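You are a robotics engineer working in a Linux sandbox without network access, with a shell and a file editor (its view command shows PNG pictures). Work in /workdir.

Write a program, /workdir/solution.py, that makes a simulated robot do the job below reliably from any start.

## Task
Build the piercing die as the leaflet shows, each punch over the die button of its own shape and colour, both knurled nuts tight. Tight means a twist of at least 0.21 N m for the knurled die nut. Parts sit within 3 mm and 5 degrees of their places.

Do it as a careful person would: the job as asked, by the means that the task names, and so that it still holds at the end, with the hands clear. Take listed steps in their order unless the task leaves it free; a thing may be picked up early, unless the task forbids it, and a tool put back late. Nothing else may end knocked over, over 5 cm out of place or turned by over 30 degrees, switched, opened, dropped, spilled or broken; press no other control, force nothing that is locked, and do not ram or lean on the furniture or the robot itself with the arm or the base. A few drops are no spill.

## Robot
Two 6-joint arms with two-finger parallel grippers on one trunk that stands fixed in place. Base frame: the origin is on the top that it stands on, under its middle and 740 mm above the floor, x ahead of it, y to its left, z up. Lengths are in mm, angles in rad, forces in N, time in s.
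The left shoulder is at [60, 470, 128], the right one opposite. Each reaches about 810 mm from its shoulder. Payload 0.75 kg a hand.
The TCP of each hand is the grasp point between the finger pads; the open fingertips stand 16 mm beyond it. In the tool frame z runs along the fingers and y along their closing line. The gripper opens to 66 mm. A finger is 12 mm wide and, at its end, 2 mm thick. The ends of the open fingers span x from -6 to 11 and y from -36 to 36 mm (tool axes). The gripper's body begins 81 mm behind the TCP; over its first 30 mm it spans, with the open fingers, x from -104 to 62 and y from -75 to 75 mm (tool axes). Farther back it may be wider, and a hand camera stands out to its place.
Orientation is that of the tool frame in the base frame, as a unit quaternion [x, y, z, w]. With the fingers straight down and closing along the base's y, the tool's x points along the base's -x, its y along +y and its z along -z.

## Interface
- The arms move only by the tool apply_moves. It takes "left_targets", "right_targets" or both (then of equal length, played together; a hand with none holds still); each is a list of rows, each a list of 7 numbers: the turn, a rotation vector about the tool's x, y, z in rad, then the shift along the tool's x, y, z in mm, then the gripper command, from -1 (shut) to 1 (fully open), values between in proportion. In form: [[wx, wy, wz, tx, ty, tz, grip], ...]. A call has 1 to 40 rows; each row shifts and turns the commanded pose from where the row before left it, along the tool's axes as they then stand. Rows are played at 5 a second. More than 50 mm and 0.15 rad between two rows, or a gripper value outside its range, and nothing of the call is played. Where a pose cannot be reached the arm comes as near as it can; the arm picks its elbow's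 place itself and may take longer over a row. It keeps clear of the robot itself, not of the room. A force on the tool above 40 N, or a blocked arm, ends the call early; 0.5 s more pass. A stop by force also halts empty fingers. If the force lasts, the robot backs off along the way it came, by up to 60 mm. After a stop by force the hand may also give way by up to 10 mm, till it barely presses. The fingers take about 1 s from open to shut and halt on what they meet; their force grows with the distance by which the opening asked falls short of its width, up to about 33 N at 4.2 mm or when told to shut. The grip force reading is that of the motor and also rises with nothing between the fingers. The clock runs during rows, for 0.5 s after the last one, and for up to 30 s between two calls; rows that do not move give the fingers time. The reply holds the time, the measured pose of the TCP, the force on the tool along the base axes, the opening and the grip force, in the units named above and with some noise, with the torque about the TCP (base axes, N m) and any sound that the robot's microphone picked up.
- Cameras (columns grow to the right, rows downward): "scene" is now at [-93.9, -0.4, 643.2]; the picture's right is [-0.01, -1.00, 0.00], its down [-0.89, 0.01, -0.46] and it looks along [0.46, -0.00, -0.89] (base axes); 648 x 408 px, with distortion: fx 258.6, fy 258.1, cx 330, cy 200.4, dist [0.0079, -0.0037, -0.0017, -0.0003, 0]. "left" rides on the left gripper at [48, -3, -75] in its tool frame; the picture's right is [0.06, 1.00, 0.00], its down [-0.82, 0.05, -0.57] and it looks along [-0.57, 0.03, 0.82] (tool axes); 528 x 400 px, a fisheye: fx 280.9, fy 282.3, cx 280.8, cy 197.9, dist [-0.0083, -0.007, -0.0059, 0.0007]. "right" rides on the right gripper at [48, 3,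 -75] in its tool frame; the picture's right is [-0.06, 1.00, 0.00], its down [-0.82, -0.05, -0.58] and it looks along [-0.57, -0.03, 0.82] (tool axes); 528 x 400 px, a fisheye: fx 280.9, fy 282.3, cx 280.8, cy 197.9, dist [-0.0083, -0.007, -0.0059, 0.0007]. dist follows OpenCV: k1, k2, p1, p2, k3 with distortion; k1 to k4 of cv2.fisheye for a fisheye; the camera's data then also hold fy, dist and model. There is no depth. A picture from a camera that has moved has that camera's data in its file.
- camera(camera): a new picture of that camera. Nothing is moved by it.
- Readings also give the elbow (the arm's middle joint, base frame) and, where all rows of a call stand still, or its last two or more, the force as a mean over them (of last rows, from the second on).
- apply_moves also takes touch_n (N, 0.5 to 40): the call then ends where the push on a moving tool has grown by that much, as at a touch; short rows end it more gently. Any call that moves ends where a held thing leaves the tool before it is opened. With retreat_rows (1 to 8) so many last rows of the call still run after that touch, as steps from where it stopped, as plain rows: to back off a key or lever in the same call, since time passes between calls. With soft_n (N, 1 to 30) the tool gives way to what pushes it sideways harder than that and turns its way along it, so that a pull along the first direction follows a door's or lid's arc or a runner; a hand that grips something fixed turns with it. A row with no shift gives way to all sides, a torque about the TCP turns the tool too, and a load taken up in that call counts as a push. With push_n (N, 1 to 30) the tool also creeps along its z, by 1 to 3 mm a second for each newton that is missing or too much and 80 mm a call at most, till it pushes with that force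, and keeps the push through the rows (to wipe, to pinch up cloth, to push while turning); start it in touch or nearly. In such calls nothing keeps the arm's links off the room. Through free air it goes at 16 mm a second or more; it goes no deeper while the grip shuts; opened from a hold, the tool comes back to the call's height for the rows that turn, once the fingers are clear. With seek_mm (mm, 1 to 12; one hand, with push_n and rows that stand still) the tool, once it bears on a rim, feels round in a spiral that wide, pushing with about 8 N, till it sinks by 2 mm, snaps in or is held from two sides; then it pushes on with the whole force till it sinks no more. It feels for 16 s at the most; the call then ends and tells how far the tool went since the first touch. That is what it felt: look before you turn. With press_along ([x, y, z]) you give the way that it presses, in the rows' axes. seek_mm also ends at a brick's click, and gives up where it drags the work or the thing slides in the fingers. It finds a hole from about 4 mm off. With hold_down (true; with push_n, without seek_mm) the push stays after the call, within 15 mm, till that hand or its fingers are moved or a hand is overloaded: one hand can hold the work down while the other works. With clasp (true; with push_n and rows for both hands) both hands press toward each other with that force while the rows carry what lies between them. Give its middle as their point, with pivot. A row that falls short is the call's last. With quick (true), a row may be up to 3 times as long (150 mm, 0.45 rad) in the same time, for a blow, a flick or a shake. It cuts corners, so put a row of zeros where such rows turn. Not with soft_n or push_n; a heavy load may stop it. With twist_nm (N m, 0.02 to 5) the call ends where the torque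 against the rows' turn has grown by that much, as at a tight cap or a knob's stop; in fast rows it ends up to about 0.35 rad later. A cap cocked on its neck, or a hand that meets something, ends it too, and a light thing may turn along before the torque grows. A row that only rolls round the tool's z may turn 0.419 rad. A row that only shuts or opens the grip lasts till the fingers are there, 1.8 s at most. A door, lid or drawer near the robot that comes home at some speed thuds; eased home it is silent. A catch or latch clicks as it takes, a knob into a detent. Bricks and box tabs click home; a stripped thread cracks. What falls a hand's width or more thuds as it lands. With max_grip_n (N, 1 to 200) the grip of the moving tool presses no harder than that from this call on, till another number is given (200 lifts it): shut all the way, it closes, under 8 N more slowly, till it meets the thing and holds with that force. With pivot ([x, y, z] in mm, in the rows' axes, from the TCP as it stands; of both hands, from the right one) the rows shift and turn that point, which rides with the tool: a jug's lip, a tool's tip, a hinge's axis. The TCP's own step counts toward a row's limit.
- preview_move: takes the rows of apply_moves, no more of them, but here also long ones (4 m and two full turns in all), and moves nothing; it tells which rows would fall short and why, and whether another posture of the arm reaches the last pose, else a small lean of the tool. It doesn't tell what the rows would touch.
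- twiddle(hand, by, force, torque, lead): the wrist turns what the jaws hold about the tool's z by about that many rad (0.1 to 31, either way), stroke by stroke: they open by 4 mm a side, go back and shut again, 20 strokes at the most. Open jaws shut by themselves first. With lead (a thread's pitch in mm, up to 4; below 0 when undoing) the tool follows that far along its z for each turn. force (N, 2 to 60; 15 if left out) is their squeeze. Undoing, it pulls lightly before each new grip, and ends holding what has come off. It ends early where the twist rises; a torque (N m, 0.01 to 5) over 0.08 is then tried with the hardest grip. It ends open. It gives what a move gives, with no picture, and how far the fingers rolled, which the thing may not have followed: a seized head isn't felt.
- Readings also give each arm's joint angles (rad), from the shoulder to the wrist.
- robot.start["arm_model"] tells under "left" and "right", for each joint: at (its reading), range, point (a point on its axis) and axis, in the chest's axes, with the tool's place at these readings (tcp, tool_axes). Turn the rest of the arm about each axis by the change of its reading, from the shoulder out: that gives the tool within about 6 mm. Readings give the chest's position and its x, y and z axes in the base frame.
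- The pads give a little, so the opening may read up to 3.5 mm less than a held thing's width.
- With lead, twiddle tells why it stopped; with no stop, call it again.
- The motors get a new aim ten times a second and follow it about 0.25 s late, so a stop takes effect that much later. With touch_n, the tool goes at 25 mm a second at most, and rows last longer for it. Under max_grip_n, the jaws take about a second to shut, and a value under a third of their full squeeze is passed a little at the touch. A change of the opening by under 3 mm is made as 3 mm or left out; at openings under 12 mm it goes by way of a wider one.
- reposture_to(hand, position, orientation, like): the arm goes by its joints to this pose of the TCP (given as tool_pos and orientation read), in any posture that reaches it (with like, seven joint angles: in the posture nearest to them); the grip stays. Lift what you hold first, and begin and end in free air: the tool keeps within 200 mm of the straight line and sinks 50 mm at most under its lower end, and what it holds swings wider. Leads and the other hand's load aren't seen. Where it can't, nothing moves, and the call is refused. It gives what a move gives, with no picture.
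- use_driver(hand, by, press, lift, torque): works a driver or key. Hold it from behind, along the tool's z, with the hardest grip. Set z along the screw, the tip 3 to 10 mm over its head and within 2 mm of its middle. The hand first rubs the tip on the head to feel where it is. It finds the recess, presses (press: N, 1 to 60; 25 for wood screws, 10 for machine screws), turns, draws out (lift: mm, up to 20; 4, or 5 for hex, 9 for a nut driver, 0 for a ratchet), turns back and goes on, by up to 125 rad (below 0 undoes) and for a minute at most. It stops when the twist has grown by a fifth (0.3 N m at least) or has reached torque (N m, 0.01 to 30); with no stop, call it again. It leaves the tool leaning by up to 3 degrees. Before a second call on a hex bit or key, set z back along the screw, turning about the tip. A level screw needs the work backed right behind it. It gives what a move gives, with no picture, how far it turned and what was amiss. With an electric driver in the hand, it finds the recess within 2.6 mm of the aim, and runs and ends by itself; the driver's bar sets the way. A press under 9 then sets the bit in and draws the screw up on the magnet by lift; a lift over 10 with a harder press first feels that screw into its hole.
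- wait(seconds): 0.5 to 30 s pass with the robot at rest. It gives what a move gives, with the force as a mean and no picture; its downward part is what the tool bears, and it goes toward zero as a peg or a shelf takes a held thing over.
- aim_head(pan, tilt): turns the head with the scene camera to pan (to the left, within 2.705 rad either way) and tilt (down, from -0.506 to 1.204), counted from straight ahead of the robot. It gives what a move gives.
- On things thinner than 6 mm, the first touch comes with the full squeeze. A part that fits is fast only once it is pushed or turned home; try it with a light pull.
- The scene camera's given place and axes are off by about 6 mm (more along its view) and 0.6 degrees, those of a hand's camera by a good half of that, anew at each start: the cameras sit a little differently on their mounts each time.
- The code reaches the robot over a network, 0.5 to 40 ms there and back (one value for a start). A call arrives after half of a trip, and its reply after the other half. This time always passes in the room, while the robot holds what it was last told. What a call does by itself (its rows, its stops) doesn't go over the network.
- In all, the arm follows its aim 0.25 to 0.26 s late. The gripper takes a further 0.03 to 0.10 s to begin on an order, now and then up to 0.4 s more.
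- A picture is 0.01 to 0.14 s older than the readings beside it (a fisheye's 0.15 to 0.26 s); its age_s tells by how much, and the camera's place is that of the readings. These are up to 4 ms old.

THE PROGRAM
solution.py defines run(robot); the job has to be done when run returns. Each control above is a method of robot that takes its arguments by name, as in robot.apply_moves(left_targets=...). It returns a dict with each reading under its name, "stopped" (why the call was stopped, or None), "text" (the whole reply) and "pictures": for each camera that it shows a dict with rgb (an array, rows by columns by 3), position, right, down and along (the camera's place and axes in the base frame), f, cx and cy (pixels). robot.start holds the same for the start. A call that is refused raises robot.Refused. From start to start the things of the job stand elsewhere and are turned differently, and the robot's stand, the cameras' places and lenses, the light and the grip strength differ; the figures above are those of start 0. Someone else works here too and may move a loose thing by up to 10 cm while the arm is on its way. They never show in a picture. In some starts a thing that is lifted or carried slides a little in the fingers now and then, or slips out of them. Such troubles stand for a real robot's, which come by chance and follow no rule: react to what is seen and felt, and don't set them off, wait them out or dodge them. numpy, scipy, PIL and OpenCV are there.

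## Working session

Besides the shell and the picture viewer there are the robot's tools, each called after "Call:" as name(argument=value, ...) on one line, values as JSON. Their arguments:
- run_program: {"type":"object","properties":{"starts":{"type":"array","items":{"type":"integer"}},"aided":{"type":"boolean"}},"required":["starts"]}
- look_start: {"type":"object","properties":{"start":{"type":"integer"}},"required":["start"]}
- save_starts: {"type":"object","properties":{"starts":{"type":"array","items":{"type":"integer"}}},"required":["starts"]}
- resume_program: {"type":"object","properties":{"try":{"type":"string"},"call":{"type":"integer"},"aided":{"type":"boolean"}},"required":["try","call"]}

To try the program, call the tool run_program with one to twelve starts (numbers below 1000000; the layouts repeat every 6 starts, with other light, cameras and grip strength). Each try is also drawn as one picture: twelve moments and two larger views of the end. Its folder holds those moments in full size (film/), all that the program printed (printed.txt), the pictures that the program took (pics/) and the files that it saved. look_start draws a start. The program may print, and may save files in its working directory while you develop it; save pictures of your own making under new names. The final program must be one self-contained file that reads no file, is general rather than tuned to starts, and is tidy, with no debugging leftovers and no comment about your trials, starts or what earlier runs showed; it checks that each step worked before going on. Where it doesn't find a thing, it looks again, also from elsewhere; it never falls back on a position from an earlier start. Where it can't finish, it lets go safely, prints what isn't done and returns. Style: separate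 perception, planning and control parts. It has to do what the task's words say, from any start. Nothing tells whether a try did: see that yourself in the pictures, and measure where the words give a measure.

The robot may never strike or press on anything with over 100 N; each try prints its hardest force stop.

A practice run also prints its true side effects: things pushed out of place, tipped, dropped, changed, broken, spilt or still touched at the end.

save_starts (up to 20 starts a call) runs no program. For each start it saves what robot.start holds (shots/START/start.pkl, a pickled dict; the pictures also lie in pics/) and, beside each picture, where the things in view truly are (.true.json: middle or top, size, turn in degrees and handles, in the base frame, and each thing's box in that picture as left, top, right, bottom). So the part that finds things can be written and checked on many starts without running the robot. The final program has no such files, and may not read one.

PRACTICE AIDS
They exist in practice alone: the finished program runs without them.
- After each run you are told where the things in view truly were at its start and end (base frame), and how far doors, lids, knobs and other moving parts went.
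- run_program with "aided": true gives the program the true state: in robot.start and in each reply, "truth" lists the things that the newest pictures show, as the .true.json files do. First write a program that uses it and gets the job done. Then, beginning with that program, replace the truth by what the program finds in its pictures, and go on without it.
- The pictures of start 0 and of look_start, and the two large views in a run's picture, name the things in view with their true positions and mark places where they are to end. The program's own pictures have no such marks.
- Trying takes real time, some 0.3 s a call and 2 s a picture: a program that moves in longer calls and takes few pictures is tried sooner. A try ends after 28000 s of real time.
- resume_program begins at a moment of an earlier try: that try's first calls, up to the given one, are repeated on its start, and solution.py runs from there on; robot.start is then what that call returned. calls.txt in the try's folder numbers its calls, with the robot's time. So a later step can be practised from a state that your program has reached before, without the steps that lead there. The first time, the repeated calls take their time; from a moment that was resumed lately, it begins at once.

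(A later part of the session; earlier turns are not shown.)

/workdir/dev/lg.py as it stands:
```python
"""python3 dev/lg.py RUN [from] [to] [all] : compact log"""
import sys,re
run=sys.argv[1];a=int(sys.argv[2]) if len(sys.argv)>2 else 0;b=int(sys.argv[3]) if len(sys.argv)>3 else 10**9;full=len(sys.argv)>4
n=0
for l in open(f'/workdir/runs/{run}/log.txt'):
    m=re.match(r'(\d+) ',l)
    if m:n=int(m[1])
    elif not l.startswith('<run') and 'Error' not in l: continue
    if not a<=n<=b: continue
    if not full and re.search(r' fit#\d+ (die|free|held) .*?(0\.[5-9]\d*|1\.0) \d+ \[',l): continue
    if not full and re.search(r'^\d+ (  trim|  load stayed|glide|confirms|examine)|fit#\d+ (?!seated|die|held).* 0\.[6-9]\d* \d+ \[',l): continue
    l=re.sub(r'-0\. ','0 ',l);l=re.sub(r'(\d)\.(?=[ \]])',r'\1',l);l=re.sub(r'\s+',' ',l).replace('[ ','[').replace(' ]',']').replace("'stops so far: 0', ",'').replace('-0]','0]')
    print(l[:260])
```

```bash
cd /workdir && cat src/40_planning.py
```

```text
# ================================================================= planning

OPEN_GAP = 66.0
DOWN = turn(y=np.pi)
FINGER_SECTIONS = np.array([(16, -1.6, 8.4, 0, 2.5), (-22, -16, 16.5, 3.7, 19), (-38, -22, 20, 5.3, 23),
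                            (-46, -27, 33, 5.5, 27), (-70, -27, 33, 5.5, 27)])
HAND_BOXES = [((-33, 33), (-76, 76), (-115, -70)), ((-38, 38), (-40, 40), (-235, -115)),
              ((38, 66), (-14, 14), (-100, -68)), ((-104, -33), (-30, 30), (-125, -81))]
TRANSIT_MARGIN, TRANSIT_HEADROOM, TRANSIT_FLOOR = 14, 22, 55


def hand_at(place, lean=0.0):
    """The tool's pose with its fingertips at place, pointing down and leaning about their closing line."""
    return place @ DOWN @ turn(y=lean) @ shift(-TIP_X, 0, -TIP_Z)


def looking_at(point, reach, yaw, lean=0.0):
    """The tool's pose that shows a point from that far off, in the part of the picture free of fingers."""
    axes = planar(0, 0, yaw) @ DOWN @ turn(y=lean)
    return shift(*point) @ axes @ shift(reach * np.sin(0.3) - 48, 0, 75 - reach * np.cos(0.3))


def between(start, end, stride=25.0, swing=0.12):
    """Evenly spaced poses from just after start to end."""
    vector = vector_of(start[:3, :3].T @ end[:3, :3])
    count = int(max(1, np.ceil(distance(start, end) / stride), np.ceil(np.linalg.norm(vector) / swing)))
    return [frame(start[:3, :3] @ rotation_of(vector * share), start[:3, 3] + share * (end - start)[:3, 3])
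            for share in np.arange(1, count + 1) / count]


def box_points(spans, spacing):
    axes = [np.linspace(low, high, int(np.ceil((high - low) / spacing)) + 1) for low, high in spans]
    points = np.stack(np.meshgrid(*axes, indexing='ij'), -1).reshape(-1, 3)
    return points[((points == points.min(0)) | (points == points.max(0))).any(1)]


@lru_cache(maxsize=64)
def hand_points(gap):
    """Points on the outside of the hand, in the tool's frame."""
    points = [box_points(spans, 12) for spans in HAND_BOXES]
    for z in np.arange(16, -70, -4.0):
        x0, x1, y0, y1 = (np.interp(-z, -FINGER_SECTIONS[:, 0], column) for column in FINGER_SECTIONS.T[1:])
        for side in SIDES:
            points.append(box_points(((x0, x1), (y0 + gap / 2, y1 + gap / 2), (z, z)), 6) * (1, side, 1))
    return np.vstack(points)


def load_points(kind, held):
    """Points on the outside of a held part, in the tool's frame."""
    return carry(held, np.vstack([kind.shape.fixed_edges.points[::3], kind.shape.corners]))


def pole_gap(points):
    """How near some points come to the head's pole, which leans back."""
    ahead = points[:, 0] - 24 + 0.12 * np.maximum(points[:, 2] - 80, 0)
    return np.hypot(np.maximum(ahead, 0), np.maximum(np.abs(points[:, 1]) - 23, 0)).min()


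class Chart:
    """How high things stand above each spot of the table."""

    FINE = 2

    def __init__(self, bodies):
        self.heights = np.zeros(np.multiply(GRID.shape[:2], self.FINE), np.uint8)
        solids = [carry(pose, solid.corners) for shape, pose in bodies for solid in shape.solids]
        for corners in sorted(solids, key=lambda corners: corners[:, 2].max()):
            if corners[:, 2].max() < 255:
                paint(self.heights, cells(corners)[:, ::-1] * self.FINE, round(corners[:, 2].max()))
        self._grown = {}

    def shortfall(self, points, margin):
        """By how much some points would have to rise to clear all that lies within margin of them."""
        if margin not in self._grown:
            self._grown[margin] = cv2.dilate(self.heights, disc(round(margin / CELL * self.FINE)))
        at = np.clip(np.round(cells(points) * self.FINE).astype(int), 0, np.subtract(self.heights.shape, 1))
        return float((self._grown[margin][at[:, 0], at[:, 1]] - points[:, 2]).max())

    def lift(self, pose, points):
        """How far to raise the tool from pose for it to travel freely, also over parts that have been moved."""
        points = carry(pose, points)
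        return max(0.0, self.shortfall(points, TRANSIT_MARGIN) + TRANSIT_HEADROOM, TRANSIT_FLOOR - points[:, 2].min())


def posture(calibration, target, spare=0.1):
    """The joints that put the tool at target with so much of their ranges to spare, or None."""
    kinematics = calibration.kinematics
    if kinematics.stretch(target) > 0.985:
        return None
    joints = calibration.solve(target, kinematics.seed(target))
    if joints is None or np.abs(joints[3]) > 1.3 or joints[4] < 0.2:
        return None
    return joints if (joints > kinematics.limits[:, 0] + spare).all() and (joints < kinematics.limits[:, 1] - spare).all() else None


def drawn_in(calibration, pose, stretch=0.96):
    """The pose, moved toward the shoulder until the arm needs no more than that share of its length."""
    kinematics = calibration.kinematics
    inward = (kinematics.shoulder - pose[:3, 3]) * (1, 1, 0)
    for _ in range(30):
        if kinematics.stretch(pose) > stretch:
            pose = shift(*(0.015 * inward)) @ pose
    return pose


def swing(calibration, postures):
    """The tool's poses as the joints go evenly through some postures."""
    poses = []
    for start, end in zip(postures, postures[1:]):
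        count = int(np.ceil(np.abs((end - start) / (0.055, 0.06, 0.07, 0.1, 0.1, 0.11)).max() + 1e-6))
        poses += [calibration.pose(start + (end - start) * k / count) for k in range(1, count + 1)]
    return poses


def routes(calibration, start, target, chart, points):
    """Ways for the tool from start to target: straight up, across by the joints, straight down."""
    clear = [shift(z=chart.lift(pose, points)) @ pose for pose in (start, target)]
    room = min(25, min(pole_gap(carry(pose, points)) for pose in (start, target)) - 2)
    for detour, (rise, stretch) in product((0, 70, 140), ((0, 0.985), (25, 0.96), (55, 0.96), (95, 0.96), (25, 0.85),
                                                         (70, 0.85), (70, 0.75), (130, 0.8))):
        top = max(pose[2, 3] for pose in clear) + rise
        raised = [drawn_in(calibration, shift(x=detour * (pose[0, 3] < 150), z=top - pose[2, 3] if rise else 0) @ pose, stretch)
                  for pose in clear]
        postures = [posture(calibration, pose, spare) for pose, spare in zip(raised, (0, 0.1))]
        if any(joints is None for joints in postures):
            continue
        across = between(clear[0], raised[0]) + swing(calibration, postures) + between(raised[1], clear[1])
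        swept = [carry(pose, points) for pose in across]
        if all(chart.shortfall(at, TRANSIT_MARGIN - 3) < 6 - TRANSIT_HEADROOM and pole_gap(at) > room for at in swept):
            poses = [start, *between(start, clear[0], 15), *across, *between(clear[1], target, 15)]
            yield [pose for before, pose in zip(poses, poses[1:]) if not np.allclose(before, pose, atol=2e-3)] or [target]


# A leg carries a part to goal; hold is the tool's pose in the part's frame.
Leg = namedtuple('Leg', 'side hold goal final cost')
BEARINGS = 24
LEANS = np.array([0, *(side * lean for lean in (10, 20, 30, 40, 50, 90, 130, 140) for side in SIDES)]) * DEG
RELAY_COST = 7.0
HOVER = 70


def grip_opening(kind):
    return kind.width + 12


def touch_opening(kind):
    return 30 if kind.long else 17


def hold_of(kind, bearing, lean, tips):
    """The tool's pose in a part's frame.  Fingers that lean take it higher up and reach past its axis."""
    aslant = abs(np.sin(lean))
    place = planar(0, 0, bearing * 2 * np.pi / BEARINGS, tips + 4 * aslant + 3 * max(0, -np.cos(lean)))
    return hand_at(place, lean) @ shift(z=4 * aslant ** 4)


class Planner:
    """Chooses arm and grasp for a part, and a stop on the table if no single grasp will do."""

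    def __init__(self, calibrations, kind, others, table_top, opening=None):
        self.calibrations, self.kind, self.table_top = calibrations, kind, table_top
        self.chart = Chart(others)
        self.hand = hand_points(opening or grip_opening(kind))
        self.frontier = GRID[table_top][:, 0].max() + 20
        bearings = range(0, BEARINGS, BEARINGS // kind.closings if kind.closings else 1)
        self.holds = {grasp: hold_of(kind, *grasp) for grasp in product(bearings, LEANS, kind.tips)}

    def is_free(self, points, margin):
        """Whether some points are over the table's top, with nothing within margin of them."""
        rows, columns = np.clip(np.round(cells(points)).astype(int), 0, np.subtract(WORKTOP.shape, 1)).T
        return self.chart.shortfall(points * (1, 1, 0), margin) <= 0 and self.table_top[rows, columns].mean() > 0.9

    def cost(self, side, pose, hold):
        """How awkward it is for an arm to hold the part like that at pose; inf if it can't."""
        calibration, tool = self.calibrations[side], pose @ hold
        slant = np.arccos(np.clip(-tool[2, 2], -1, 1))
        if slant > 53 * DEG or abs(tool[2, 1]) > 0.1 or calibration.kinematics.stretch(tool) > 0.975:
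            return np.inf
        points = carry(tool, self.hand)
        gap = pole_gap(points)
        if gap < 12 or self.chart.shortfall(points, 1.5) > -1:
            return np.inf
        loaded = np.vstack([self.hand, load_points(self.kind, invert(hold))])
        clear = shift(z=self.chart.lift(tool, loaded)) @ tool
        if posture(calibration, clear) is None:
            return np.inf
        joints = posture(calibration, tool)
        if joints is None:
            return np.inf
        flange, pivots, _ = calibration.kinematics.chain(joints)
        column = np.linalg.norm((carry(flange, self.hand) - pivots[0])[:, :2], axis=1).min()
        gap = min(gap, pole_gap(np.linspace(pivots[2], pivots[4], 12)) - 30)
        tight = sum(cost for margin, cost in ((4, 3), (7, 1), (12, 0.4)) if self.chart.shortfall(points, margin) > 0)
        sideways = np.hypot(*(carry(invert(pose), carry(tool, (48, 0, -75)))[:2]))
        strain = calibration.kinematics.stretch(clear) + 0.2 * self.kind.mass
        return (tight + (slant / (20 * DEG)) ** 2 + (max(0, strain - 0.87) / 0.06) ** 2
                + (max(0, 35 - gap) / 12) ** 2 + (max(0, 45 - sideways) / 12) ** 2 + 0.03 * joints[5] ** 2
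                + (max(0, 120 - column) / 8) ** 2 + 2 * joints[3] ** 2
                + (max(0, points[:, 0].max() - self.frontier) / 25) ** 2)

    def table(self, pose, steepest=np.pi):
        """The cost of every grasp on the part at pose."""
        costs = {(side, bearing, lean, tips): 0.5 * self.kind.tips.index(tips) + self.cost(side, pose, hold)
                 for side, ((bearing, lean, tips), hold) in product(self.calibrations, self.holds.items())
                 if abs(lean) <= steepest}
        return {grasp: cost for grasp, cost in costs.items() if np.isfinite(cost)}

    def legs(self, takes, goal, puts, final):
        """All legs that join a way of taking the part with a way of putting it at goal, the best first."""
        period = BEARINGS // self.kind.turns if self.kind.turns else 1
        best = {}
        for (side, bearing, *rest), cost in puts.items():
            key = (side, bearing % period, *rest)
            best[key] = min(best.get(key, (np.inf, 0)), (cost, bearing))
        legs = []
        for (side, bearing, *rest), cost in takes.items():
            if (side, bearing % period, *rest) in best:
                more, ending = best[(side, bearing % period, *rest)]
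                spin = turn(z=(ending - bearing) * 2 * np.pi / BEARINGS)
                legs.append(Leg(side, self.holds[(bearing, *rest)], goal @ spin, final, cost + more))
        return sorted(legs, key=lambda leg: leg.cost)

    def spots(self, yaws, count, rest=np.eye(4)):
        """Free places on the table, in easy reach of both arms, where the part could be put."""
        footprint = load_points(self.kind, rest) * (1, 1, 0)
        spots = []
        for x, y, yaw in product(range(90, 360, 15), range(-300, 301, 15), yaws):
            spot = planar(x, y, yaw)
            points = carry(spot, footprint)
            if self.is_free(points, 12):
                reach = max(distance(spot, frame(position=calibration.kinematics.shoulder))
                            for calibration in self.calibrations.values())
                crowding = sum(30 for margin in (20, 30) if self.chart.shortfall(points, margin) > 0)
                spots.append((reach + crowding + max(0, 120 - pole_gap(points)), spot))
        chosen = []
        for _, spot in sorted(spots, key=lambda pair: pair[0]):
            if len(chosen) < count and all(distance(spot, other) > 50 or abs(heading(invert(other) @ spot)) > 0.3
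                                           for other in chosen):
                chosen.append(spot)
        return [spot @ rest for spot in chosen]

    def resting_places(self, side, hold):
        """Where an arm can put down the part that it holds: standing if that can be done, else lying."""
        places = []
        for rest in [np.eye(4), *self.kind.falls[:1]]:
            spots = self.spots(np.arange(12) * np.pi / 6, 60, rest)
            if rest[2, 2] < 0.9:
                spots = [spot @ turn(z=heading(hold) + half) for spot in spots for half in (0, np.pi)]
            costs = [self.cost(side, shift(z=4) @ spot, hold) for spot in spots]
            places += [spots[k] for k in np.argsort(costs)[:3] if np.isfinite(costs[k])]
        return places

    def way_to(self, leg, pose, start, rise):
        """A way from start down to the part, if there is one and it leads on to the leg's goal; else None."""
        calibration = self.calibrations[leg.side]
        loaded = np.vstack([hand_points(round(self.kind.width)), load_points(self.kind, invert(leg.hold))])
        hover = drawn_in(calibration, shift(z=HOVER) @ pose @ leg.hold, 0.975)
        there, onward = (next(routes(calibration, first, last, self.chart, points), None) for first, last, points in (
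            (start, hover, hand_points(66)), (hover, shift(z=rise) @ leg.goal @ leg.hold, loaded)))
        return there + between(hover, pose @ leg.hold) if there and onward else None

    def choose(self, pose, goal, passable, shunned=()):
        """The best leg that is passable and unlike the shunned ones, or None."""
        def like(leg, others):
            return sum(leg.side == other.side and leg.final == other.final
                       and np.linalg.norm(to_twist(invert(leg.hold) @ other.hold)[3:]) < 0.2 for other in others)

        def rank(leg):
            return leg.cost + 0.75 * like(leg, shunned) ** 2

        barred = []
        for thorough, patience in ((False, 12), (True, 50)):
            for leg in sorted(self.plan(pose, goal, thorough), key=rank):
                if len(barred) < patience and not like(leg, barred):
                    if passable(leg):
                        return leg
                    barred.append(leg)
        return None

    def plan(self, pose, goal, thorough):
        """First legs for getting the part from pose to goal; unless thorough, only the promising sorts of them."""
        legs = self.legs(self.table(pose, 0), goal, self.table(goal, 0), True)
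        if legs and legs[0].cost < 0.7 and not thorough:
            return legs
        takes, puts = self.table(pose), self.table(goal, 0 if self.kind is NUT else np.pi)
        legs = self.legs(takes, goal, puts, True)
        relay = RELAY_COST * (2 if self.kind.shape.height > 2 * self.kind.width else 1)
        first, last = heading(pose), heading(goal)
        yaws = [first + share * wrap(last - first) for share in (0.5, 0.25, 0.75)] if self.kind.long else [last]
        for spot in self.spots(yaws, 3) if thorough or not legs or legs[0].cost > relay - 2 else ():
            stops = self.table(spot)
            for onward in self.legs(stops, goal, puts, True)[:1]:
                legs += [leg._replace(cost=leg.cost + relay + onward.cost) for leg in self.legs(takes, spot, stops, False)]
        if tilt(pose) > 0.3 and (thorough or len(legs) < 3):
            legs += self.turnings(takes, self.kind.falls[0] if pose[2, 2] < -0.9 else pose)
        return legs

    def turnings(self, takes, lying):
        """Legs that lay a fallen part where and how it can be stood up from."""
        legs = []
        for spot in self.spots(np.arange(6) * np.pi / 3, 12, shift(*-lying[:2, 3]) @ lying):
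            for onward in sorted(self.table(spot, 1).values())[:1]:
                legs += [leg._replace(cost=leg.cost + 4 * RELAY_COST + onward)
                         for leg in self.legs(takes, spot, self.table(spot), False)]
        return legs

    def way_out(self, pose):
        """The shift over the table that brings a boxed-in part most into the open."""
        points = load_points(self.kind, pose)

        def merit(way):
            unhindered = all(self.chart.shortfall(points + share * way + 3 * UP, 0) <= 0 for share in (0.3, 0.5, 0.75, 1))
            room = sum(self.is_free(points + way, margin) for margin in (4, 8, 12, 20, 30, 40))
            inward = -np.linalg.norm(points.mean(0) + way - (200, 0, 0))
            return 10 * unhindered + room + (inward - np.linalg.norm(way)) / 60

        return max((np.r_[way, 0] for length in (25, 45, 70, 100) for way in polygon(2 * length, 24)), key=merit)

    def touches(self, pose):
        """Arms, each with a hold that rests both fingertips on top of the part; the best first."""
        corners, middle = carry(pose, self.kind.shape.corners), carry(pose, self.kind.shape.middle)
        along = np.diff(carry(pose, self.kind.shape.core), axis=0)[0]
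        place = planar(*middle[:2], np.arctan2(-along[0], along[1]), 12 if self.kind.long else corners[:, 2].max())
        holds = [invert(pose) @ hand_at(place @ turn(z=half), lean) for half, lean in product((0, np.pi), LEANS[:7])]
        costs = [(self.cost(side, pose, hold), side, hold) for side, hold in product(self.calibrations, holds)]
        return [(side, hold) for cost, side, hold in sorted(costs, key=lambda option: option[0]) if np.isfinite(cost)]
```

```bash
cd /workdir && python3 dev/lg.py 027_start22 84 100 all | cut -c1-250 | head -60
```

```text
86 free 0.91 [-1.32 1.73 1.73] [0.1 0 0.4] lead [-8 -71 -6 21 -1 -5] F [10 32 -2] 
87 free 0.91 [0.05 -1.51 -0.97] [-0.2 -0.1 0.2] lead [-6 -66 -12 17 0 -5] F [10 31 -3] 
88 free 0.91 [-1.1 0.25 1.55] [0 -0.1 0.2] lead [-8 -68 -7 23 3 -5] F [5 17 -10] 
89 free 0.92 [0.35 -0.19 -0.11] [-0.1 0.2 0.2] lead [0 -14 -19 19 1 -2] F [-8 -27 -14] 
90 lost aim ['stops so far: 1, the hardest at 40 N', 'stopped in row 3 (right hand): the force on the tool passed its limit at 40 N (the readings are from after the stop); the commanded pose is now the measured one'] 
91 rebase ['stops so far: 1, the hardest at 40 N'] [2.2 0.2 10.5 -0.3 1.2 0] 
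92 lost aim ['stops so far: 2, the hardest at 40 N', 'stopped in row 4 (right hand): the force on the tool passed its limit at 40 N (the readings are from after the stop); the commanded pose is now the measured one'] 
93 rebase ['stops so far: 2, the hardest at 40 N'] [3.4 0.7 10.6 -0.5 1.3 0.1] 
94 lost aim ['stops so far: 3, the hardest at 40 N', 'stopped in row 5 (right hand): the force on the tool passed its limit at 40 N (the readings are from after the stop); the commanded pose is now the measured one'] 
95 rebase ['stops so far: 3, the hardest at 40 N'] [2.6 0.1 10.8 -0.4 1.3 0.2] 
96 lost aim ['stops so far: 4, the hardest at 40 N', 'stopped in row 4 (right hand): the force on the tool passed its limit at 40 N (the readings are from after the stop); the commanded pose is now the measured one'] 
97 rebase ['stops so far: 4, the hardest at 40 N'] [2.4 -0.7 10.5 -0.2 1.2 0] 
98 lost aim ['stops so far: 5, the hardest at 40 N', 'stopped in row 5 (right hand): the force on the tool passed its limit at 40 N (the readings are from after the stop); the commanded pose is now the measured one'] 
99 rebase ['stops so far: 5, the hardest at 40 N'] [2.2 -0.4 10.5 -0.2 1.2 0] 
99 SETBACK the right arm was stopped: stopped in row 5 (right hand): the force on the tool passed its limit at 40 N (the readings are from after the stop); the commanded pose is now the measured one 
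```

```bash
cd /workdir && cat dev/t_plan.py; cat dev/lg.py
```

```text
import sys;sys.path.insert(0,'/workdir/dev')
from lib import *
class R:
    class Refused(Exception):pass
for n in map(int,sys.argv[1].split(',')):
    r=R();r.start=pickle.load(open(f'/workdir/shots/{n}/start.pkl','rb'));job=Job(r);W=job.world;W.survey(View(r.start['pictures']['scene']))
    if (n%6<2)!=(heading(W.die)>0):W.die=W.die@turn(z=np.pi)
    print('start',n,show(W.die))
    for a in job.arms.values():a.calibration.centre=W.die;a.joints=posture(a.calibration,planar(300,380*a.sign,0,260)@DOWN)
    for seats in STEPS:
        left=list(seats)
        while left:
            t=time.time();thing,seat=job.next_pair(left);left=[s for s in left if s is not seat];out=''
            for _ in range(3):
                leg=job.leg_for(thing,seat)
                if not leg: out+=' NO PLAN';break
                T=thing.pose@leg.hold;G=leg.goal@leg.hold;a=job.arms[leg.side]
                ch=Chart(W.bodies(thing));pts=np.vstack([hand_points(30),load_points(thing.kind,invert(leg.hold))])
                rt=next(routes(a.calibration,shift(z=20+W.depth_of(thing))@T,shift(z=seat.entry+20)@G,ch,pts),None)
                col=np.linalg.norm(carry(T,hand_points(40))[:,:2]-a.kinematics.points[0,:2],axis=1).min();out+=f' | {leg.side[0]} {leg.cost:.1f} col {col:.0f} at {show(thing.pose)[:2].round()} yaw {heading(T)/DEG:.0f}->{heading(G)/DEG:.0f} lean {180-tilt(T)/DEG:.0f} route {rt and len(rt)}'+('' if leg.final else f' RELAY')
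                thing.pose=leg.goal
                if leg.final:break
            thing.seat=seat;thing.pose=W.die@seat.place
            print(f'  {thing.kind.name[:9]:9s} {time.time()-t:.0f}s'+out)
"""python3 dev/lg.py RUN [from] [to] [all] : compact log"""
import sys,re
run=sys.argv[1];a=int(sys.argv[2]) if len(sys.argv)>2 else 0;b=int(sys.argv[3]) if len(sys.argv)>3 else 10**9;full=len(sys.argv)>4
n=0
for l in open(f'/workdir/runs/{run}/log.txt'):
    m=re.match(r'(\d+) ',l)
    if m:n=int(m[1])
    elif not l.startswith('<run') and 'Error' not in l: continue
    if not a<=n<=b: continue
    if not full and re.search(r' fit#\d+ (die|free|held) .*?(0\.[5-9]\d*|1\.0) \d+ \[',l): continue
    if not full and re.search(r'^\d+ (  trim|  load stayed|glide|confirms|examine)|fit#\d+ (?!seated|die|held).* 0\.[6-9]\d* \d+ \[',l): continue
    l=re.sub(r'-0\. ','0 ',l);l=re.sub(r'(\d)\.(?=[ \]])',r'\1',l);l=re.sub(r'\s+',' ',l).replace('[ ','[').replace(' ]',']').replace("'stops so far: 0', ",'').replace('-0]','0]')
    print(l[:260])
```

```bash
cd /workdir && sed -n 88,101p runs/027_start22/calls.txt | cut -c1-260; cat dev/hooks.py | head -90
```

```text
88 116.3 s apply_moves
89 118.1 s apply_moves
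90 119.2 s apply_moves
91 119.9 s reposture_to
92 121.2 s apply_moves
93 122.0 s reposture_to
94 123.3 s apply_moves
95 124.0 s reposture_to
96 125.3 s apply_moves
97 126.0 s reposture_to
98 127.4 s apply_moves
99 128.1 s reposture_to
100 128.8 s apply_moves
101 130.2 s apply_moves

# ---- dev hooks
import pickle as _pk, time as _tm, os as _os, traceback as _tb
np.set_printoptions(precision=2,suppress=True,linewidth=200)
_SAID=set();_LOG=[None];_SPY=[None];_T0=_tm.time();_NF=[0]
def show(M): return np.r_[M[:3,3],np.degrees(vector_of(M[:3,:3]))].round(1)
class Spy:
    def __init__(s,robot,n=0): s._r=robot;s.start=robot.start;s.Refused=robot.Refused;s.n=n;s.truth=None;s.t=0
    def __getattr__(s,k):
        f=getattr(s._r,k)
        def g(**a):
            try: r=f(**a)
            except s.Refused as e: trace('REFUSED',k,e);raise
            s.n+=1;s.truth=r.get('truth',s.truth);s.t=r.get('time_s',s.t)
            if k=='preview_move' and 'every row' not in r['text']: trace('preview',r['text'][:200])
            return r
        return g
def trace(*a):
    if _SPY[0] is None:
        if _os.environ.get('TRACE'): print(*a)
        return
    if _LOG[0] is None:_LOG[0]=open('log.txt','w',buffering=1)
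    _LOG[0].write(f'{_SPY[0].n} '+' '.join(str(x) for x in a)+'\n')
def tell(r): return [l for l in r['text'].splitlines() if not any(l.startswith(k) for k in('time_s','left_','right_','chest','head pan','left joints','right joints','truth'))]
def trace_arm(a,tag,target,point):
    trace(tag,carry(a.pose,point)-carry(target,point),np.degrees(vector_of(a.pose[:3,:3]@target[:3,:3].T)).round(1),'lead',((a.aim-a.joints)*1e3).round().astype(int),'F',np.round(a.reply[a.side+'_force']).astype(int))
def trace_fit(tag,view,shape,expected,fit,others):
    if _SPY[0] is None: return
    _NF[0]+=1;d=to_twist(frame(fit.pose[:3,:3]@expected[:3,:3].T,carry(fit.pose,shape.middle)-carry(expected,shape.middle)));d[3:]/=DEG
    trace(f'fit#{_NF[0]}',tag,round(fit.quality,2),fit.count,d.round(1))
    _os.makedirs('dbg',exist_ok=True)
    _pk.dump(dict(tag=tag,pic=cv2.imencode('.png',view.picture['rgb'])[1],meta={k:v for k,v in view.picture.items() if k!='rgb'},pose=view.pose,expected=expected,fit=fit.pose,q=fit.quality,shape=_name(shape),screens=[(getattr(b.shape,'gap',None),b.pose) for b in view.screens],others=[(_name(b.shape),b.pose) for b in others],n=_SPY[0].n),open(f'dbg/{_NF[0]:04d}.pkl','wb'))
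_KINDS={k.name:k for k in [BASE,RACK,*STOCK]};_SEATS=[s for ss in STEPS for s in ss]
def _name(shape): return next((n for n,k in _KINDS.items() if k.shape is shape),None)
_fs=finger_shape
def finger_shape(gap):
    s=_fs(gap);s.gap=gap;return s
class _P(_pk.Pickler):
    def persistent_id(s,o):
        if isinstance(o,Spy): return ('robot',)
        if isinstance(o,type) and globals().get(o.__name__) is o: return ('g',o.__name__)
        if isinstance(o,Kind): return ('k',o.name)
        if isinstance(o,Seat): return ('s',[i for i,x in enumerate(_SEATS) if x is o][0])
class _U(_pk.Unpickler):
    def persistent_load(s,p): return _SPY[0] if p[0]=='robot' else globals()[p[1]] if p[0]=='g' else _KINDS[p[1]] if p[0]=='k' else _SEATS[p[1]]
def checkpoint(job,name):
    if _SPY[0] is None: return
    for t in _SPY[0].truth or ():
        if t['centre'][2]>24 and abs(t['centre'][0]-job.world.die[0,3])<25 and abs(t['centre'][1]-job.world.die[1,3])<110 and t['name'] not in _SAID: _SAID.add(t['name']);trace('TRUTH',t['name'],t['centre'],t['foot_top_z'],t['yaw'],t['tilt'])
    trace('CHECKPOINT',name,f'robot {_SPY[0].t:.0f}s real {_tm.time()-_T0:.0f}s');_P(open(f'ck_{_SPY[0].n}.pkl','wb')).dump(job)
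    if STOP_AT and name.startswith(STOP_AT): raise KeyboardInterrupt
_run=run
def run(robot):
    try:
        if RESUME:
            _SPY[0]=Spy(robot,int(RESUME.split('_')[-1][:-4]));job=_U(open(RESUME,'rb')).load();RESUMED(job)
        else:
            _SPY[0]=Spy(robot);_run(_SPY[0])
    except KeyboardInterrupt: pass
    except Exception: trace(_tb.format_exc());print(_tb.format_exc()[-400:])
    trace('END',f'robot {_SPY[0].t:.0f}s real {_tm.time()-_T0:.0f}s');print('END',_SPY[0].n,f'{_tm.time()-_T0:.0f}s')
def RESUMED(job): job.build();job.finish()
def trace_nut(a,tag,truth=False):
    if _SPY[0] is None: return
    t=''
    if truth and _SPY[0].truth is not None:
        a.picture();p=carry(a.pose,TIPS);t=[(t['name'][-4:],t['centre'],t['foot_top_z'],t['yaw'],t['tilt']) for t in _SPY[0].truth or () if 'nut' in t['name'] and abs(t['centre'][1]-p[1])<30 or 'shoe' in t['name']]
    trace(tag,carry(a.pose,TIPS).round(1),'roll',a.joints[5].round(2),'lag',round((a.aim-a.joints)[5]*1e3),'twist',round(a.twist,2),'F',np.round(a.reply[a.side+'_force']).astype(int),a.gap,[l for l in tell(a.reply) if 'stops so far' not in l] or '',t)
```

```bash
cd /workdir && cat src/30_arm.py
```

```text
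# ================================================================ arm model

JOINTS = [0, 1, 3, 4, 5, 6]


class Kinematics:
    """The arm as its motors tell it."""

    def __init__(self, start, side):
        model = start['arm_model'][side]
        chest = frame(np.array(start['chest axes']).T, start['chest position'])
        self.rest = np.array(model['at'])[JOINTS]
        self.limits = np.array(model['range'])[JOINTS]
        self.points = carry(chest, np.array(model['point'])[JOINTS])
        axes = np.array(model['axis'])[JOINTS] @ chest[:3, :3].T
        self.axes = axes / np.linalg.norm(axes, axis=1)[:, None]
        self.tool = chest @ frame(nearest_rotation(np.array(model['tool_axes']).T), model['tcp'])
        self.shoulder, self.sense = self.points[1], np.sign(self.axes[0][2])
        self.wrist = carry(invert(self.tool), self.points[4])
        self.span = np.linalg.norm(self.points[2] - self.points[1]) + np.linalg.norm(self.points[4] - self.points[2])

    def chain(self, joints):
        """The tool's pose, and a point on and the direction of each joint's axis."""
        rotation, offset = np.eye(3), np.zeros(3)
        points, axes = np.empty((6, 3)), np.empty((6, 3))
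        for k, angle in enumerate(joints - self.rest):
            points[k], axes[k] = rotation @ self.points[k] + offset, rotation @ self.axes[k]
            rotation = rotation @ rotation_of(self.axes[k] * angle)
            offset = points[k] - rotation @ self.points[k]
        return frame(rotation, offset) @ self.tool, points, axes

    def pose(self, joints):
        return self.chain(joints)[0]

    def solve(self, target, seed):
        """The joints nearest to seed that put the tool at target, or None."""
        joints = np.array(seed, float)
        for _ in range(40):
            pose, points, axes = self.chain(joints)
            miss = np.r_[target[:3, 3] - pose[:3, 3], vector_of(target[:3, :3] @ pose[:3, :3].T)]
            if np.abs(miss[:3]).max() < 0.003 and np.abs(miss[3:]).max() < 2e-5:
                return joints
            jacobian = np.vstack([np.cross(axes, pose[:3, 3] - points).T, axes.T])
            step = np.linalg.solve(jacobian + 1e-9 * np.eye(6), miss)
            joints += step * min(1, 0.4 / np.abs(step).max())
        return None

    def reconcile(self, reading, joints):
        """The joints that agree best with both rounded readings, the tool's pose and the joints' angles."""
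        pose, points, axes = self.chain(joints)
        jacobian = np.vstack([np.cross(axes, pose[:3, 3] - points).T / 0.08, axes.T / 0.001])
        miss = np.r_[(reading - pose)[:3, 3] / 0.08, vector_of(reading[:3, :3] @ pose[:3, :3].T) / 0.001]
        return joints + np.linalg.solve(jacobian.T @ jacobian + np.eye(6) / 0.0004 ** 2, jacobian.T @ miss)

    def stretch(self, target):
        """The share of its full length that the arm needs to put the tool at target."""
        return np.linalg.norm(carry(target, self.wrist) - self.shoulder) / self.span

    def seed(self, target):
        """An elbow-up posture with the hand hanging down near target."""
        out = carry(target, self.wrist) - self.shoulder
        swing = np.arctan2(out[1], out[0])
        return np.array([self.sense * swing, 0.1, 1.5, 0.0, 1.55, self.sense * wrap(swing - heading(target))])

    def levers(self, joints, point):
        """Torque on each joint, in N m, per newton that pulls a point in the tool's frame down."""
        pose, points, axes = self.chain(joints)
        return np.cross(axes, carry(pose, point) - points) @ -UP / 1000

    def burden(self, joints, payload):
        """Rough torque on each joint from the arm's own weight and a payload in kg, in N m."""
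        pose, points, axes = self.chain(joints)
        masses = ((2, 0.9, 0.3 * points[1] + 0.7 * points[2]), (3, 0.5, (points[2] + points[3]) / 2),
                  (4, 0.4, (points[3] + points[4]) / 2), (6, 0.8, carry(pose, (-10, 0, -110))),
                  (6, payload, carry(pose, (0, 0, TIP_Z))))
        torque = np.zeros(6)
        for count, mass, centre in masses:
            lever = centre - points[:count]
            torque[:count] += (axes[:count, 1] * lever[:, 0] - axes[:count, 0] * lever[:, 1]) * mass * 0.00981
        return torque


Sighting = namedtuple('Sighting', 'joints burden tool pivot information visit')


class Calibration:
    """Where the tool truly is, learnt from pictures of things whose place is known.

    The unknowns are the joints' offsets, their give under the arm's weight, a twist
    at the arm's foot, one at the tool, and a small one that holds for the present visit only.
    """

    DOUBT = np.r_[0.025, 0.025, 0.025, 0.05, 0.05, 0.05, 1e-6, 0.001, 0.002, 0.008, 0.008, 1e-6,
                  7, 7, 1.0, 0.002, 0.002, 0.025, 1.2, 1.2, 2.0, 0.007, 0.007, 0.007,
                  0.35, 0.35, 0.35, 0.002, 0.002, 0.002]

    def __init__(self, kinematics, centre=np.eye(4)):
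        self.kinematics, self.centre = kinematics, centre
        self.payload = 0.0
        self.values = np.zeros(len(self.DOUBT))
        self.covariance = np.diag(self.DOUBT ** 2)
        self.sightings = []
        self.visit = 0

    def burden(self, joints):
        return self.kinematics.burden(joints, self.payload)

    def _bend(self, burden):
        return self.values[:6] + self.values[6:12] * burden

    def _foot(self, present=True):
        return about(self.centre, self.values[12:18] + present * self.values[24:])

    def _pose(self, joints, burden, present):
        flange = self.kinematics.pose(joints + self._bend(burden))
        return self._foot(present) @ flange @ from_twist(self.values[18:24])

    def pose(self, joints):
        return self._pose(joints, self.burden(joints), True)

    def solve(self, target, seed):
        """The readings at which the tool truly is at target, or None."""
        flange = invert(self._foot()) @ target @ invert(from_twist(self.values[18:24]))
        bent = self.kinematics.solve(flange, seed + self.values[:6])
        return None if bent is None else bent - self._bend(self.burden(bent - self.values[:6]))

    def _jacobian(self, joints, burden, pivot, present):
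        pose, points, axes = self.kinematics.chain(joints + self._bend(burden))
        screws = np.vstack([np.cross(points, axes).T, axes.T])
        foot = adjoint(self.centre)
        return adjoint(invert(pivot)) @ np.hstack([screws, screws * burden, foot, adjoint(pose), foot * present])

    def motion(self, joints, pivot):
        """The tool's twist, in pivot's axes, per unit of each joint."""
        return self._jacobian(joints, self.burden(joints), pivot, True)[:, :6]

    def doubt(self, joints, pivot):
        """Covariance, in pivot's axes, of the error of pose(joints)."""
        jacobian = self._jacobian(joints, self.burden(joints), pivot, True)
        return jacobian @ self.covariance @ jacobian.T + spread(0.4, 0.4, 0.002, 0.002)

    def new_visit(self):
        self.visit += 1
        self.values[24:] = 0
        self._refit()

    def learn(self, joints, tool, pivot, information):
        self.sightings.append(Sighting(joints, self.burden(joints), tool, pivot, information, self.visit))
        self.sightings = self.sightings[:10] + self.sightings[10:][-30:]
        self._refit()

    def _refit(self):
        for _ in range(3 if len(self.sightings) < 10 else 2):
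            normal = np.diag(self.DOUBT ** -2.0)
            pull = -normal @ self.values
            for joints, burden, tool, pivot, information, visit in self.sightings:
                present = visit == self.visit
                slop = spread(0.25, 0.3, 0.0012, 0.0008) if present else spread(0.45, 0.5, 0.0025, 0.002)
                weight = information @ np.linalg.inv(np.eye(6) + slop @ information)
                miss = to_twist(invert(pivot) @ tool @ invert(self._pose(joints, burden, present)) @ pivot)
                if len(self.sightings) > 4:
                    weight = weight / max(1.0, miss @ weight @ miss / 25)
                jacobian = self._jacobian(joints, burden, pivot, present)
                normal += jacobian.T @ weight @ jacobian
                pull += jacobian.T @ weight @ miss
            self.covariance = np.linalg.inv(normal)
            self.values += self.covariance @ pull


class Friction:
    """By how much each joint's command has to lead it.

    The lead is a sag plus a band on the side of travel; both grow with the joint's load.
    Columns: sag, sag per N m, band, band per N m.
    """

    USUAL_LOAD = np.array([0, 6.3, 3.7, 0, 0, 0])
    GUESS = np.array([[-2, 0, 2.8, 0], [-15, -6.5, 18, 3.5], [-3, -7, 7, 1],
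                      [10, 0, 3.5, 0], [-1, -10, 4, 0], [-4, 0, 3.5, 0]]) * 1e-3
    DOUBT = np.array([[2, 0, 1, 0], [8, 2, 4, 1.2], [5, 3, 2, 1],
                      [6, 8, 1.5, 0], [5, 8, 1.5, 0], [4, 0, 1.5, 0]]) * 1e-3
    SCATTER = np.array([1.4, 2.0, 2.2, 2.0, 2.0, 2.2]) * 1e-3

    def __init__(self):
        self.values = self.GUESS.copy()
        self.covariance = np.array([np.diag(row ** 2) for row in self.DOUBT])

    def state(self):
        return self.values.copy(), self.covariance.copy()

    def restore(self, state):
        self.values, self.covariance = state

    def _terms(self, burden, directions):
        load = burden - self.USUAL_LOAD
        return np.c_[np.ones(6), load, directions, directions * load]

    def lead(self, burden, directions):
        return (self._terms(burden, directions) * self.values).sum(1)

    def learn(self, burden, directions, lead, stuck):
        """Take in the lead at which each driven joint came to rest; a stuck one needs more than that."""
        terms = self._terms(burden, directions)
        surprises = lead - self.lead(burden, directions)
        for k in np.flatnonzero(directions):
            if stuck[k] and surprises[k] * directions[k] < 0:
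                continue
            covariance = self.covariance[k] + np.diag(np.array([0.55, 0, 0.25, 0]) * self.SCATTER[k]) ** 2
            gain = covariance @ terms[k] / (terms[k] @ covariance @ terms[k] + self.SCATTER[k] ** 2)
            self.values[k] += gain * (surprises[k] + stuck[k] * directions[k] * 0.001)
            self.covariance[k] = covariance - np.outer(gain, terms[k] @ covariance)
        self.values[:, 2] = np.clip(self.values[:, 2], 0.4 * self.GUESS[:, 2], 2 * self.GUESS[:, 2])
```

```bash
cd /workdir && python3 dev/lg.py 027_start21 255 393 | cut -c1-150 | awk 'NR<40 || /search|find|TRUE|DRAG/' | head -80
```

```text
257 grasp [-0.19 0.6 -0.71] [0 0.2 0.3] lead [3 2 -6 0 -2 1] F [-2 4 3] 
259 gap 15.2 
277 search pillar [129 216 8] t90 m0.19 q0.74; [129 215 8] t90 m0.19 q0.74; [109 196 51] t0 m0.18 q0.50; [221 301 41] t90 m0.17 q0.67; 
281 search pillar [218 312 40] t85 m0.12 q0.56; [218 311 40] t96 m0.11 q0.54; [147 253 8] t90 m0.11 q0.62; [146 252 8] t90 m0.11 q0.62; 
281 fit#51 search pillar 0.56 0 [38.5 12.7 -35.2 -9.7 138.9 -103.5] 
284 search pillar [219 305 39] t86 m0.13 q0.53; [219 304 40] t92 m0.13 q0.53; [147 252 8] t90 m0.11 q0.63; [144 253 8] t90 m0.11 q0.63; 
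284 fit#53 search pillar 0.53 0 [39.6 5.3 -36.1 -10.7 139.2 -100.5] 
287 fit#54 die 0.0 0 [0 0 0 0 0 0] 
287 search pillar [154 258 51] t0 m0.28 q0.40; [219 303 41] t92 m0.19 q0.56; [219 327 41] t90 m0.14 q0.57; [219 328 41] t90 m0.14 q0.56; 
287 fit#55 search pillar 0.4 0 [-25.1 -41.1 -24.6 -27.4 7.2 -88.4] 
290 search pillar [218 305 40] t90 m0.12 q0.58; [218 305 41] t90 m0.11 q0.55; [218 343 41] t90 m0.06 q0.44; [218 344 41] t90 m0.04 q0.42; 
290 fit#57 search pillar 0.58 0 [38.8 5.6 -34.9 -13.7 141.2 -94.5] 
293 fit#58 die 0.0 0 [0 0 0 0 0 0] 
293 search pillar [219 303 40] t90 m0.17 q0.53; [219 304 40] t89 m0.13 q0.56; [220 341 84] t1 m0.10 q0.29; [217 320 83] t4 m0.06 q0.19; 
293 fit#59 search pillar 0.53 0 [39.9 3.8 -34.9 -111.9 -11 10.8] 
296 search pillar [145 252 8] t90 m0.11 q0.71; [145 252 8] t90 m0.11 q0.70; [218 230 40] t92 m0.07 q0.61; [219 236 39] t90 m0.07 q0.59; 
299 search pillar [220 271 41] t91 m0.10 q0.52; [220 231 41] t90 m0.06 q0.59; [220 231 41] t91 m0.06 q0.57; [220 257 41] t90 m0.03 q0.51; 
299 fit#63 search pillar 0.52 0 [40.4 -28.5 -34.1 -112.3 -10.8 11] 
302 search pillar [218 262 40] t91 m0.07 q0.82; [218 262 40] t89 m0.07 q0.82; [218 298 40] t90 m0.06 q0.74; [218 296 40] t90 m0.05 q0.78; 
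305 search pillar [246 234 41] t90 m0.08 q0.69; [246 234 41] t91 m0.07 q0.62; 
308 search pillar [221 231 39] t89 m0.04 q0.53; [221 231 39] t91 m0.04 q0.53; 
308 fit#69 search pillar 0.53 0 [41.2 -68.1 -36.2 -110.8 -12.6 11.3] 
311 search pillar 
314 search pillar 
317 search pillar 
322 search pillar 
327 search pillar 
330 search pillar [213 304 84] t1 m0.16 q0.61; [226 315 42] t93 m0.05 q0.69; [218 277 84] t1 m0.05 q0.43; [227 314 42] t88 m0.04 q0.58; 
335 search pillar [145 255 51] t0 m0.33 q0.43; [219 302 41] t91 m0.19 q0.56; [219 302 41] t90 m0.19 q0.55; [220 351 84] t8 m0.18 q0.41; 
335 fit#78 search pillar 0.43 0 [-34.2 -44.6 -24.6 -27.4 7.2 -88.3] 
340 search pillar 
343 search pillar [277 54 51] t0 m0.11 q0.50; [233 323 41] t91 m0.09 q0.68; [232 323 41] t88 m0.07 q0.52; [223 294 42] t88 m0.07 q0.54; 
343 fit#81 search pillar 0.5 0 [97.7 -245 -24.6 -27.4 7.2 -88.3] 
346 fit#82 die 0.0 0 [0 0 0 0 0 0] 
346 search pillar 
349 search pillar [235 312 84] t0 m0.07 q0.54; 
349 fit#84 search pillar 0.54 0 [55.4 12.2 8.4 -27.1 6.8 -88.4] 
352 search pillar 
355 search pillar [232 318 41] t89 m0.08 q0.73; [233 318 41] t91 m0.06 q0.77; [220 291 42] t85 m0.04 q0.54; [221 290 42] t92 m0.02 q0.43; 
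358 search pillar [420 -117 8] t90 m0.37 q0.82; [404 -144 8] t90 m0.37 q0.74; [405 -145 8] t90 m0.36 q0.72; [420 -118 8] t90 m0.36 q0.79; 
361 search pillar [386 72 8] t90 m0.35 q0.66; [386 73 8] t90 m0.34 q0.65; [410 -145 8] t90 m0.33 q0.55; [384 68 51] t0 m0.33 q0.49; 
366 search pillar [389 19 8] t90 m0.38 q0.61; [392 -19 8] t90 m0.37 q0.61; [406 243 8] t90 m0.36 q0.61; [404 242 8] t90 m0.36 q0.61; 
369 search pillar [408 -97 8] t90 m0.43 q0.68; [408 -97 8] t90 m0.42 q0.67; [411 -144 8] t90 m0.40 q0.62; [411 -139 8] t90 m0.36 q0.57; 
374 search pillar [393 40 51] t0 m0.31 q0.47; [391 -91 8] t90 m0.26 q0.47; [391 -92 8] t90 m0.25 q0.47; [395 -141 8] t90 m0.25 q0.43; 
374 fit#96 search pillar 0.47 0 [213.7 -259.1 -24.6 -27.4 7.2 -88.4] 
379 search pillar [392 -31 8] t90 m0.37 q0.61; [393 -33 8] t90 m0.35 q0.57; [407 -94 8] t90 m0.30 q0.54; [395 -62 8] t90 m0.30 q0.42; 
384 search pillar [408 -90 8] t90 m0.41 q0.68; [408 -88 8] t90 m0.39 q0.66; [389 19 8] t90 m0.37 q0.62; [389 20 8] t90 m0.36 q0.61; 
387 search pillar [408 -104 8] t90 m0.40 q0.73; [408 -104 8] t90 m0.39 q0.72; [411 -139 8] t90 m0.38 q0.66; [411 -140 8] t90 m0.36 q0.62; 
390 TRUE pillar [([230.0, 355.0, 56.0], -90.0, 0), ([144.0, 248.0, 8.0], -22.0, 90)] 
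393 DRAG pillar right [-96.59 -25.88 0] [397.4 -104.7 28.1 45.6 1.6 -170.2] 
```

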